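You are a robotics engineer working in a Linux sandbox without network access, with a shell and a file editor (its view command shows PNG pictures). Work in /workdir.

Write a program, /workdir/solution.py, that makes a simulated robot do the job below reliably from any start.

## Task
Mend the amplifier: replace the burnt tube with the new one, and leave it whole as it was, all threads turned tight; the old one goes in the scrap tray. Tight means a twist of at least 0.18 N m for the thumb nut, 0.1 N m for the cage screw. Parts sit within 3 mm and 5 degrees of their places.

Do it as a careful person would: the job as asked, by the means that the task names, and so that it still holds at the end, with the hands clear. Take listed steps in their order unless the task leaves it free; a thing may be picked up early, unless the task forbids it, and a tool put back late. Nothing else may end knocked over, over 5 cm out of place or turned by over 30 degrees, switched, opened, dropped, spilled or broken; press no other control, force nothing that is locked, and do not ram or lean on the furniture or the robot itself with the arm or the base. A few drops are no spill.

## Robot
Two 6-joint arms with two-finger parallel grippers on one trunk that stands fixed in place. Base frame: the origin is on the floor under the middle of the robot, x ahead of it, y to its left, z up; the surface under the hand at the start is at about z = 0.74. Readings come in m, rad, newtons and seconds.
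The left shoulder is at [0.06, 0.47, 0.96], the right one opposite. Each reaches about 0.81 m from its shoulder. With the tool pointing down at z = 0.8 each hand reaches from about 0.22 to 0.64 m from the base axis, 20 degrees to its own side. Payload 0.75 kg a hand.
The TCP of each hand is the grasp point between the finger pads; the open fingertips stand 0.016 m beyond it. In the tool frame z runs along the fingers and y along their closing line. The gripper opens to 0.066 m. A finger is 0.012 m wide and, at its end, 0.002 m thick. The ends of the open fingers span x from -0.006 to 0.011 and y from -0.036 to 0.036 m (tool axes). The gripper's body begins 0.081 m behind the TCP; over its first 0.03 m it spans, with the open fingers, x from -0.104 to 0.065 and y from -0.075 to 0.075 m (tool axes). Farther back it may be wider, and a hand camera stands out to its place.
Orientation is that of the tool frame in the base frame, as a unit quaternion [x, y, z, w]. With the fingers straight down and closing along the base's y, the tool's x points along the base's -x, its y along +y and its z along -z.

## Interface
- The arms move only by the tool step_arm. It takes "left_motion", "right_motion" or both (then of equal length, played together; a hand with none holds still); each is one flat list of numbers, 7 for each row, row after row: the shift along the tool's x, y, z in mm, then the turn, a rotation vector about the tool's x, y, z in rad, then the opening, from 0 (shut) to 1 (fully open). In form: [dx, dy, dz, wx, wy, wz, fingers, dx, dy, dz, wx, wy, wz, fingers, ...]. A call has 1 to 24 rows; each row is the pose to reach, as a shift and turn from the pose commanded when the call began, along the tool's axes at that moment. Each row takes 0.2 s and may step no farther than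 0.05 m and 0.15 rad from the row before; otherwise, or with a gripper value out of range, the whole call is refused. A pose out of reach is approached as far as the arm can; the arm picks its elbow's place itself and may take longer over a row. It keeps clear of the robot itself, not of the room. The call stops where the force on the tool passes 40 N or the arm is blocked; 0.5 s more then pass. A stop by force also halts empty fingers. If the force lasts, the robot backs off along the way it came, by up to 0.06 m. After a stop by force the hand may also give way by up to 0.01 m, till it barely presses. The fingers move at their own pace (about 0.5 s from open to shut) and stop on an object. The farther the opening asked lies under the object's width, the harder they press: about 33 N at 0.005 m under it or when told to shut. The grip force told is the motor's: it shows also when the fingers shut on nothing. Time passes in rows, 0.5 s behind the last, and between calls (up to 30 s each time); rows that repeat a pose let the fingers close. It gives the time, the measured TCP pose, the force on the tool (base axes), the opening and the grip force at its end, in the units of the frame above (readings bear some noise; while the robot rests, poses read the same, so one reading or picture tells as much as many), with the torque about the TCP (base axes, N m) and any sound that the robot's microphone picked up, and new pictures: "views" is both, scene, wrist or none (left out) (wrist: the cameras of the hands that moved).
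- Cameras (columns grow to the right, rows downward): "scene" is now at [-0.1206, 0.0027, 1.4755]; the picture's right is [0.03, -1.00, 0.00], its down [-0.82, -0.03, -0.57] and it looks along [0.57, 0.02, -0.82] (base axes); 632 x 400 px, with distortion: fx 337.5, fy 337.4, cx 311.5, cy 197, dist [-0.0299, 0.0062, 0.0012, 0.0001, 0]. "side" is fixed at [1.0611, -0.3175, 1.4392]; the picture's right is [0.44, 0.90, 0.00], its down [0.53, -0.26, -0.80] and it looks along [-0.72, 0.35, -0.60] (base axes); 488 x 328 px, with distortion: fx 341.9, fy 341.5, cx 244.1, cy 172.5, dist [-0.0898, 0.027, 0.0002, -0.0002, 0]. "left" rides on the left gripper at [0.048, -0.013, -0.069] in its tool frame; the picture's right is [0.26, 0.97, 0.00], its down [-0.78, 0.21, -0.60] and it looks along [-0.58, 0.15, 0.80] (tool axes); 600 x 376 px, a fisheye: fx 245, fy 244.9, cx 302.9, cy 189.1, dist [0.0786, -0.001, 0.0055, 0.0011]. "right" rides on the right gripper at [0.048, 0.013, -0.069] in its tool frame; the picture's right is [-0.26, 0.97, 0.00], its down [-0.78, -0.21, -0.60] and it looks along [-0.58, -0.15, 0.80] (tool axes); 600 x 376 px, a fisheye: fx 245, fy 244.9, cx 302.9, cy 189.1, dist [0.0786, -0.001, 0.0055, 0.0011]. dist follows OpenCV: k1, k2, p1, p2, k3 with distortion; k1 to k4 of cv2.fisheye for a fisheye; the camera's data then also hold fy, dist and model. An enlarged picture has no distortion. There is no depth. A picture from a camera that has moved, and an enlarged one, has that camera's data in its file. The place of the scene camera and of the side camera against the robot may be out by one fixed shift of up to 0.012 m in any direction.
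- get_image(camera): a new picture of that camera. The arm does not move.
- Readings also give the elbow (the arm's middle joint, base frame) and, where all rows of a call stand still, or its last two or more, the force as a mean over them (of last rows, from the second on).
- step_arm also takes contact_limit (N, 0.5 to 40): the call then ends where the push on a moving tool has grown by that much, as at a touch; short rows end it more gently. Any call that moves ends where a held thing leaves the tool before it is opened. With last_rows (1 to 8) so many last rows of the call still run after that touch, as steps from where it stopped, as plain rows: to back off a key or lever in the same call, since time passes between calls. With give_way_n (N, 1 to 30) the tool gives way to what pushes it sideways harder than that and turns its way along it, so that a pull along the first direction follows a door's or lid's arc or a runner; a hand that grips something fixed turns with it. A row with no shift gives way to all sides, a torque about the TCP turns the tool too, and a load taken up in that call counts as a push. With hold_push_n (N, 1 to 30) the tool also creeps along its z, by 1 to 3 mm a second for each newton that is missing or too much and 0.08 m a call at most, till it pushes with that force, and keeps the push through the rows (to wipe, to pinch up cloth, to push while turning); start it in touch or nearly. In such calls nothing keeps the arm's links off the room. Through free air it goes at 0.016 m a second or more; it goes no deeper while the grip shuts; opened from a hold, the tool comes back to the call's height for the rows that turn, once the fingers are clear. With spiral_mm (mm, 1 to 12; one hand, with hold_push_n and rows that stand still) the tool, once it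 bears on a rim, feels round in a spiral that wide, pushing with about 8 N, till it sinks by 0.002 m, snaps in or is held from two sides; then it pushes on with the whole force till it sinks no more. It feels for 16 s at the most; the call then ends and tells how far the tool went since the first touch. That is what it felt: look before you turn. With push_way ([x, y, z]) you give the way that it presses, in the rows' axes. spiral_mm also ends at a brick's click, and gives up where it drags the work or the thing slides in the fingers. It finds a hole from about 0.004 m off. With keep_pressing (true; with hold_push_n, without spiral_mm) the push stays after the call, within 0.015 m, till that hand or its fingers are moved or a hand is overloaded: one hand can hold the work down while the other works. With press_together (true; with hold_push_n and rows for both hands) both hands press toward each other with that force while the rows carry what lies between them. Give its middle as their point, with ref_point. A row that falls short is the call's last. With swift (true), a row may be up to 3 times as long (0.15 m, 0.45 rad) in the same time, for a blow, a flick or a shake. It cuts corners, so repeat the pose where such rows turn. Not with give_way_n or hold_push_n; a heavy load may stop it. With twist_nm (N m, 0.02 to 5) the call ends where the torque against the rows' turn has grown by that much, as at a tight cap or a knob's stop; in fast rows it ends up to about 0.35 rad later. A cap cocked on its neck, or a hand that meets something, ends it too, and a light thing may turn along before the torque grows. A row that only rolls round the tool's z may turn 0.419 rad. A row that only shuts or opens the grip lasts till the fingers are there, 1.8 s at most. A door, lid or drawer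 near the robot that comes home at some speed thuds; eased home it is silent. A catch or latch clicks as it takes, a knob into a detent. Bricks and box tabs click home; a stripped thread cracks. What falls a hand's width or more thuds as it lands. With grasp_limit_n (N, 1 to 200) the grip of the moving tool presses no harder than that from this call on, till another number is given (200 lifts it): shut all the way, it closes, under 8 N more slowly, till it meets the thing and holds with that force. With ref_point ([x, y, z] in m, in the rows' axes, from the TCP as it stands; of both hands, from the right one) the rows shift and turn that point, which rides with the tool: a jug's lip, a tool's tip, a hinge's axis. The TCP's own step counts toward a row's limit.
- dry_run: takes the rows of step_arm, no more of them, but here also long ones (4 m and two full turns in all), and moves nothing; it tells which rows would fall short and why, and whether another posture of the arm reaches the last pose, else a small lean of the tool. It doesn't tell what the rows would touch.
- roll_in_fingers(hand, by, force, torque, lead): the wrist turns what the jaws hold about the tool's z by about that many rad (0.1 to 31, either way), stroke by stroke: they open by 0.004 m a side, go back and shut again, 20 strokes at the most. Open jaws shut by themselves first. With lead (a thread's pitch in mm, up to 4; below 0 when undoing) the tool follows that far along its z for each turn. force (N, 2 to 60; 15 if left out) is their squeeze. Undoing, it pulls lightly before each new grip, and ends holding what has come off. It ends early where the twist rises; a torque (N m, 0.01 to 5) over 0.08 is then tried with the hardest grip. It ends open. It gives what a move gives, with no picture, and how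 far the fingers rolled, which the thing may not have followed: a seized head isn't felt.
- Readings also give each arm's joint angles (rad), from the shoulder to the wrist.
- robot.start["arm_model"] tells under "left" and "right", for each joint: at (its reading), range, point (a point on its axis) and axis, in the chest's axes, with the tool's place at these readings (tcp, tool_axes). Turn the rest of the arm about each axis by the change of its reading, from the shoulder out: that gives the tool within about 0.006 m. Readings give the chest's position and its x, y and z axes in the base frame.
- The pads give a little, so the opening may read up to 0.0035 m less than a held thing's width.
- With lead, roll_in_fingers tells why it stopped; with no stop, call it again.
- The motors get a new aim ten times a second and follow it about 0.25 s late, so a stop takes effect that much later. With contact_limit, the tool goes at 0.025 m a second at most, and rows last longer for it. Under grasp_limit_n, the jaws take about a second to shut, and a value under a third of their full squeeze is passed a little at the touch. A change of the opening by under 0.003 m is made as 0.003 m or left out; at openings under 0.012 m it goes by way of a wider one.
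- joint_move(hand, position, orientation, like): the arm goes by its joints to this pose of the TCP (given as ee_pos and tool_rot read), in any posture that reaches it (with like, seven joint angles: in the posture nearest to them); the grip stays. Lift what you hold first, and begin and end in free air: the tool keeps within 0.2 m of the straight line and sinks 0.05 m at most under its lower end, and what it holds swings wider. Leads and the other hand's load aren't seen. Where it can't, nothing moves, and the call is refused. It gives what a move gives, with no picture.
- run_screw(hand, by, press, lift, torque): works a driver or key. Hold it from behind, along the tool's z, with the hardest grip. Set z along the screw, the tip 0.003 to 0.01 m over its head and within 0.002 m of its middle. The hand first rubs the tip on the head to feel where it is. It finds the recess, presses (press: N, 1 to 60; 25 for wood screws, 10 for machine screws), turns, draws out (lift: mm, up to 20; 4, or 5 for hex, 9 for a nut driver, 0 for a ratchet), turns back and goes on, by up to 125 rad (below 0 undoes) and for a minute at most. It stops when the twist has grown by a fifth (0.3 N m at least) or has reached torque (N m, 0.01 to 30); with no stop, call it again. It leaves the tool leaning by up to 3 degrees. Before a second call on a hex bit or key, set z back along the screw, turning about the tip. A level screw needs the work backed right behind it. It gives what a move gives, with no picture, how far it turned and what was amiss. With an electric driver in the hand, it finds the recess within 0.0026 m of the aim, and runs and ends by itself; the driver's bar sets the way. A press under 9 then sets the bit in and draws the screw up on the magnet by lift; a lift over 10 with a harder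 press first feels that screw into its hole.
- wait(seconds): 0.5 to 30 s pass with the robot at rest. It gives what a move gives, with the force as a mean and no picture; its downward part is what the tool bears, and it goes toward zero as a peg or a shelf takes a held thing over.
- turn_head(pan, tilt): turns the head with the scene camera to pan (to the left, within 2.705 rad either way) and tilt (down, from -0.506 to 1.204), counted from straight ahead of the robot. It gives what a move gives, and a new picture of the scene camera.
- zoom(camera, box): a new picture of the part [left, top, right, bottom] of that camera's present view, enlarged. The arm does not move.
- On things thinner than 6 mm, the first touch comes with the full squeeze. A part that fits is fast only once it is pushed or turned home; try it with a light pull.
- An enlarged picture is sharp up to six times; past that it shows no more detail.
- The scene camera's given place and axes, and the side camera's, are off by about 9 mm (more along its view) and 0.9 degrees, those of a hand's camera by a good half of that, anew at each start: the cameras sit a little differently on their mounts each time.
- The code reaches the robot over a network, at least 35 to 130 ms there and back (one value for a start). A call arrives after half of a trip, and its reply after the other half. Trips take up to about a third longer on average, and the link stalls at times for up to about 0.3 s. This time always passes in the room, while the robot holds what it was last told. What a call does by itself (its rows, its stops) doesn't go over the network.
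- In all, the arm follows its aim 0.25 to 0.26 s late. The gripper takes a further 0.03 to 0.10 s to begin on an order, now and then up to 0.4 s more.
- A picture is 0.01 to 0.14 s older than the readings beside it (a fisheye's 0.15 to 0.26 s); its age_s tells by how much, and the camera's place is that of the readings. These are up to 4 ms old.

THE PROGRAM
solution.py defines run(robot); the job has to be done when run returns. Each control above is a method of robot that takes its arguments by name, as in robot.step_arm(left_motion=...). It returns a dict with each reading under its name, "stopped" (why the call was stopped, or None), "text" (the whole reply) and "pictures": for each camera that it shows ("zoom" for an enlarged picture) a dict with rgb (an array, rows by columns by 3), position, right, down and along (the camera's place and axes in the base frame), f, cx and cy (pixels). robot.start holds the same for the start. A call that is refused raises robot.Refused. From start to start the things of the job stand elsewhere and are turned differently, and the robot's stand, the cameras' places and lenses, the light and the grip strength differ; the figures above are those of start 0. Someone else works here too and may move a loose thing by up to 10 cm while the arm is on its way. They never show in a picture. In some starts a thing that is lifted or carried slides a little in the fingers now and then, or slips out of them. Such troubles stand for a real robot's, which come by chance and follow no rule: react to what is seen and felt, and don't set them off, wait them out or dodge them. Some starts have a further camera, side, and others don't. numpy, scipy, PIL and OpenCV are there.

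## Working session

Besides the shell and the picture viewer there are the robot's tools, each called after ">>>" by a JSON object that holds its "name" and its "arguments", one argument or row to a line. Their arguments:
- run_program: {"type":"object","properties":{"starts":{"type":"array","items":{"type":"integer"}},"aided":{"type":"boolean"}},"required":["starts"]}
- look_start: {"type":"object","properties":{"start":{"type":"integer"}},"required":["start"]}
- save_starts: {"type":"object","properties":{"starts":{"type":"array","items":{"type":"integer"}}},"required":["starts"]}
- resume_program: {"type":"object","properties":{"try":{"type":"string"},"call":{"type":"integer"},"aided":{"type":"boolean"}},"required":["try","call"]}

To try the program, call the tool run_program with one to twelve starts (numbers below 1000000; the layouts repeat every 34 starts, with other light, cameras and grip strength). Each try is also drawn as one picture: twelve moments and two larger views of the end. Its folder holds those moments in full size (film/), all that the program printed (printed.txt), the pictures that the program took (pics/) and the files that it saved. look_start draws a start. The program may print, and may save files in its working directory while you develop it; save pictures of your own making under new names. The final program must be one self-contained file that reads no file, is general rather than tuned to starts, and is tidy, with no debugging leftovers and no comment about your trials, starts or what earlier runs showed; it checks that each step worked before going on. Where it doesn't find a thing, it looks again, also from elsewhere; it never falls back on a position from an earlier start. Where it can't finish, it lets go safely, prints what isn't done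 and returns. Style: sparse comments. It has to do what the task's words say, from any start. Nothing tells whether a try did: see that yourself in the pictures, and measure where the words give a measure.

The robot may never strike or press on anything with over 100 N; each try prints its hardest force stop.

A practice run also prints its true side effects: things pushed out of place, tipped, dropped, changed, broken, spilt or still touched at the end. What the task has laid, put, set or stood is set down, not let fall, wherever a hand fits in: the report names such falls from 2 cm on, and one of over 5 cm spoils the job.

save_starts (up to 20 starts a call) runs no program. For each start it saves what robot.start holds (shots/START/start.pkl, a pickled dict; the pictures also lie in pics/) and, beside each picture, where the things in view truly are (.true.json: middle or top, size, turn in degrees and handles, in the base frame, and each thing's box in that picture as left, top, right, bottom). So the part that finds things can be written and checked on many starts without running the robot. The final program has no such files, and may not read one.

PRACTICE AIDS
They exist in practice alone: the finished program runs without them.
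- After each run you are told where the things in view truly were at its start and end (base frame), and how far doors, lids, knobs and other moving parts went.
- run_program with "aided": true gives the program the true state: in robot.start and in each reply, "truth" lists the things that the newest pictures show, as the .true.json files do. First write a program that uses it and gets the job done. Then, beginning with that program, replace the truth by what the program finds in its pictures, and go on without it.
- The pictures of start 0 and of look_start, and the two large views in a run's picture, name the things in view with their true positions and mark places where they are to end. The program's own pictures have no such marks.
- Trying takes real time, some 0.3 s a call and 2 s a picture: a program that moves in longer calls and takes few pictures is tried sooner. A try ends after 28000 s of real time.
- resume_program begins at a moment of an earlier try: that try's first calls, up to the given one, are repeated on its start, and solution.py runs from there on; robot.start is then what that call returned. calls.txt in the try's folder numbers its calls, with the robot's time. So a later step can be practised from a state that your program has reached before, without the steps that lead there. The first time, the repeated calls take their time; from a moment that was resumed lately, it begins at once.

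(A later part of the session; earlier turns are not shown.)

View /workdir/runs/111_start674/film.png

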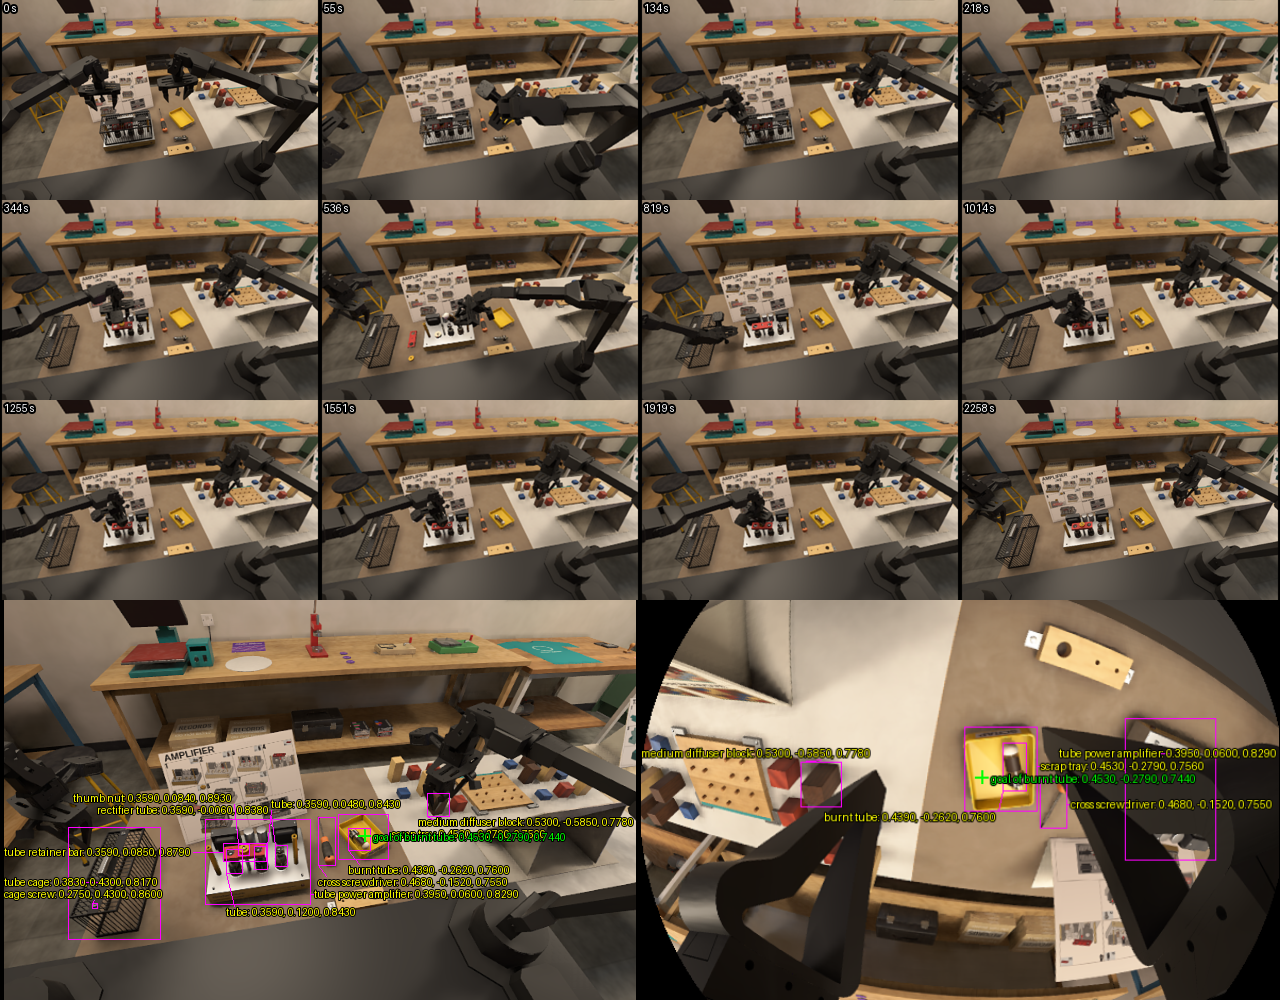

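View /workdir/runs/111_start670/film.png

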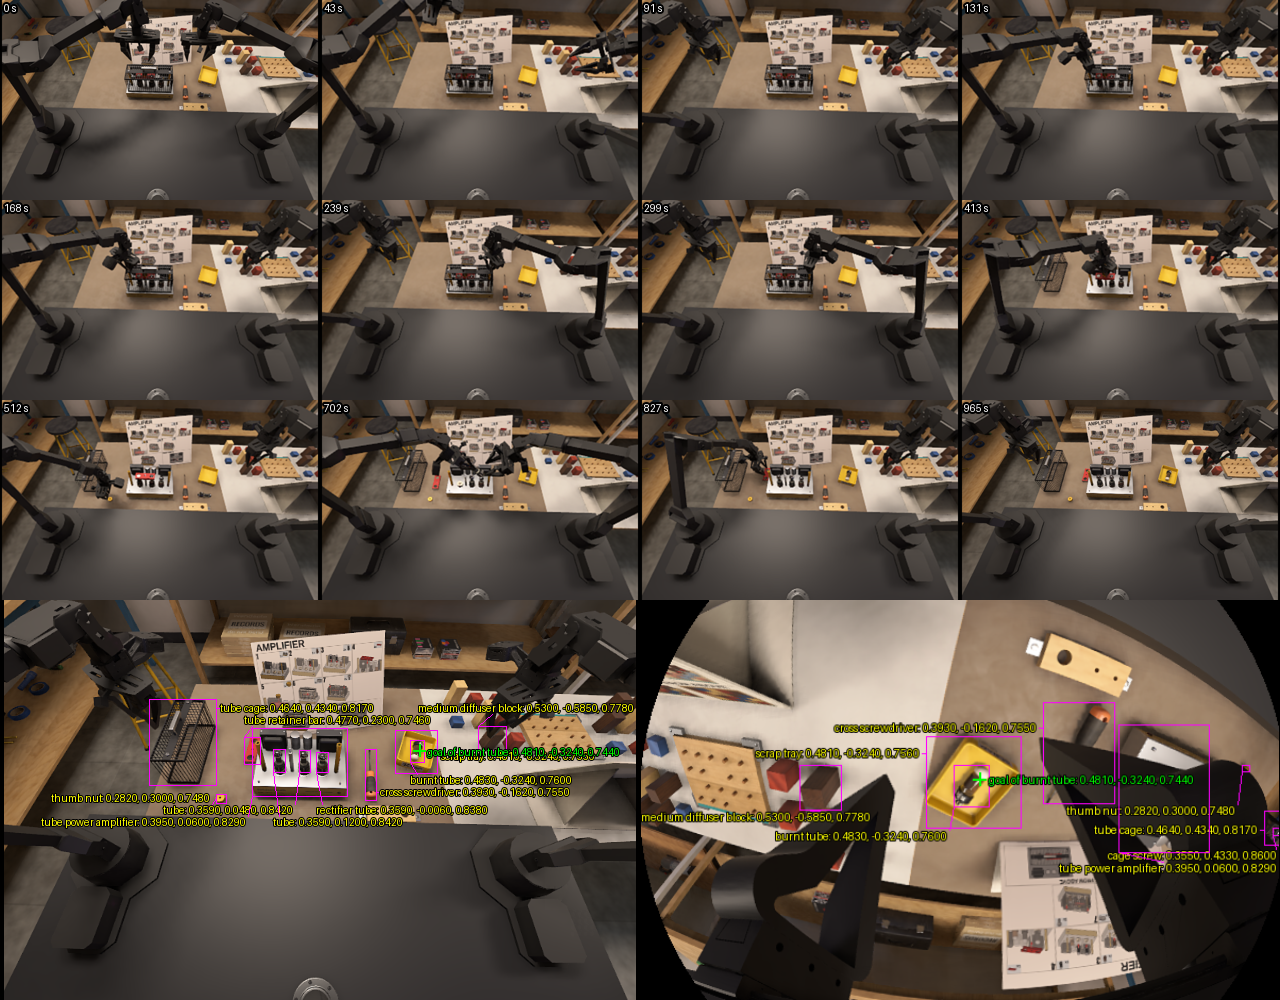

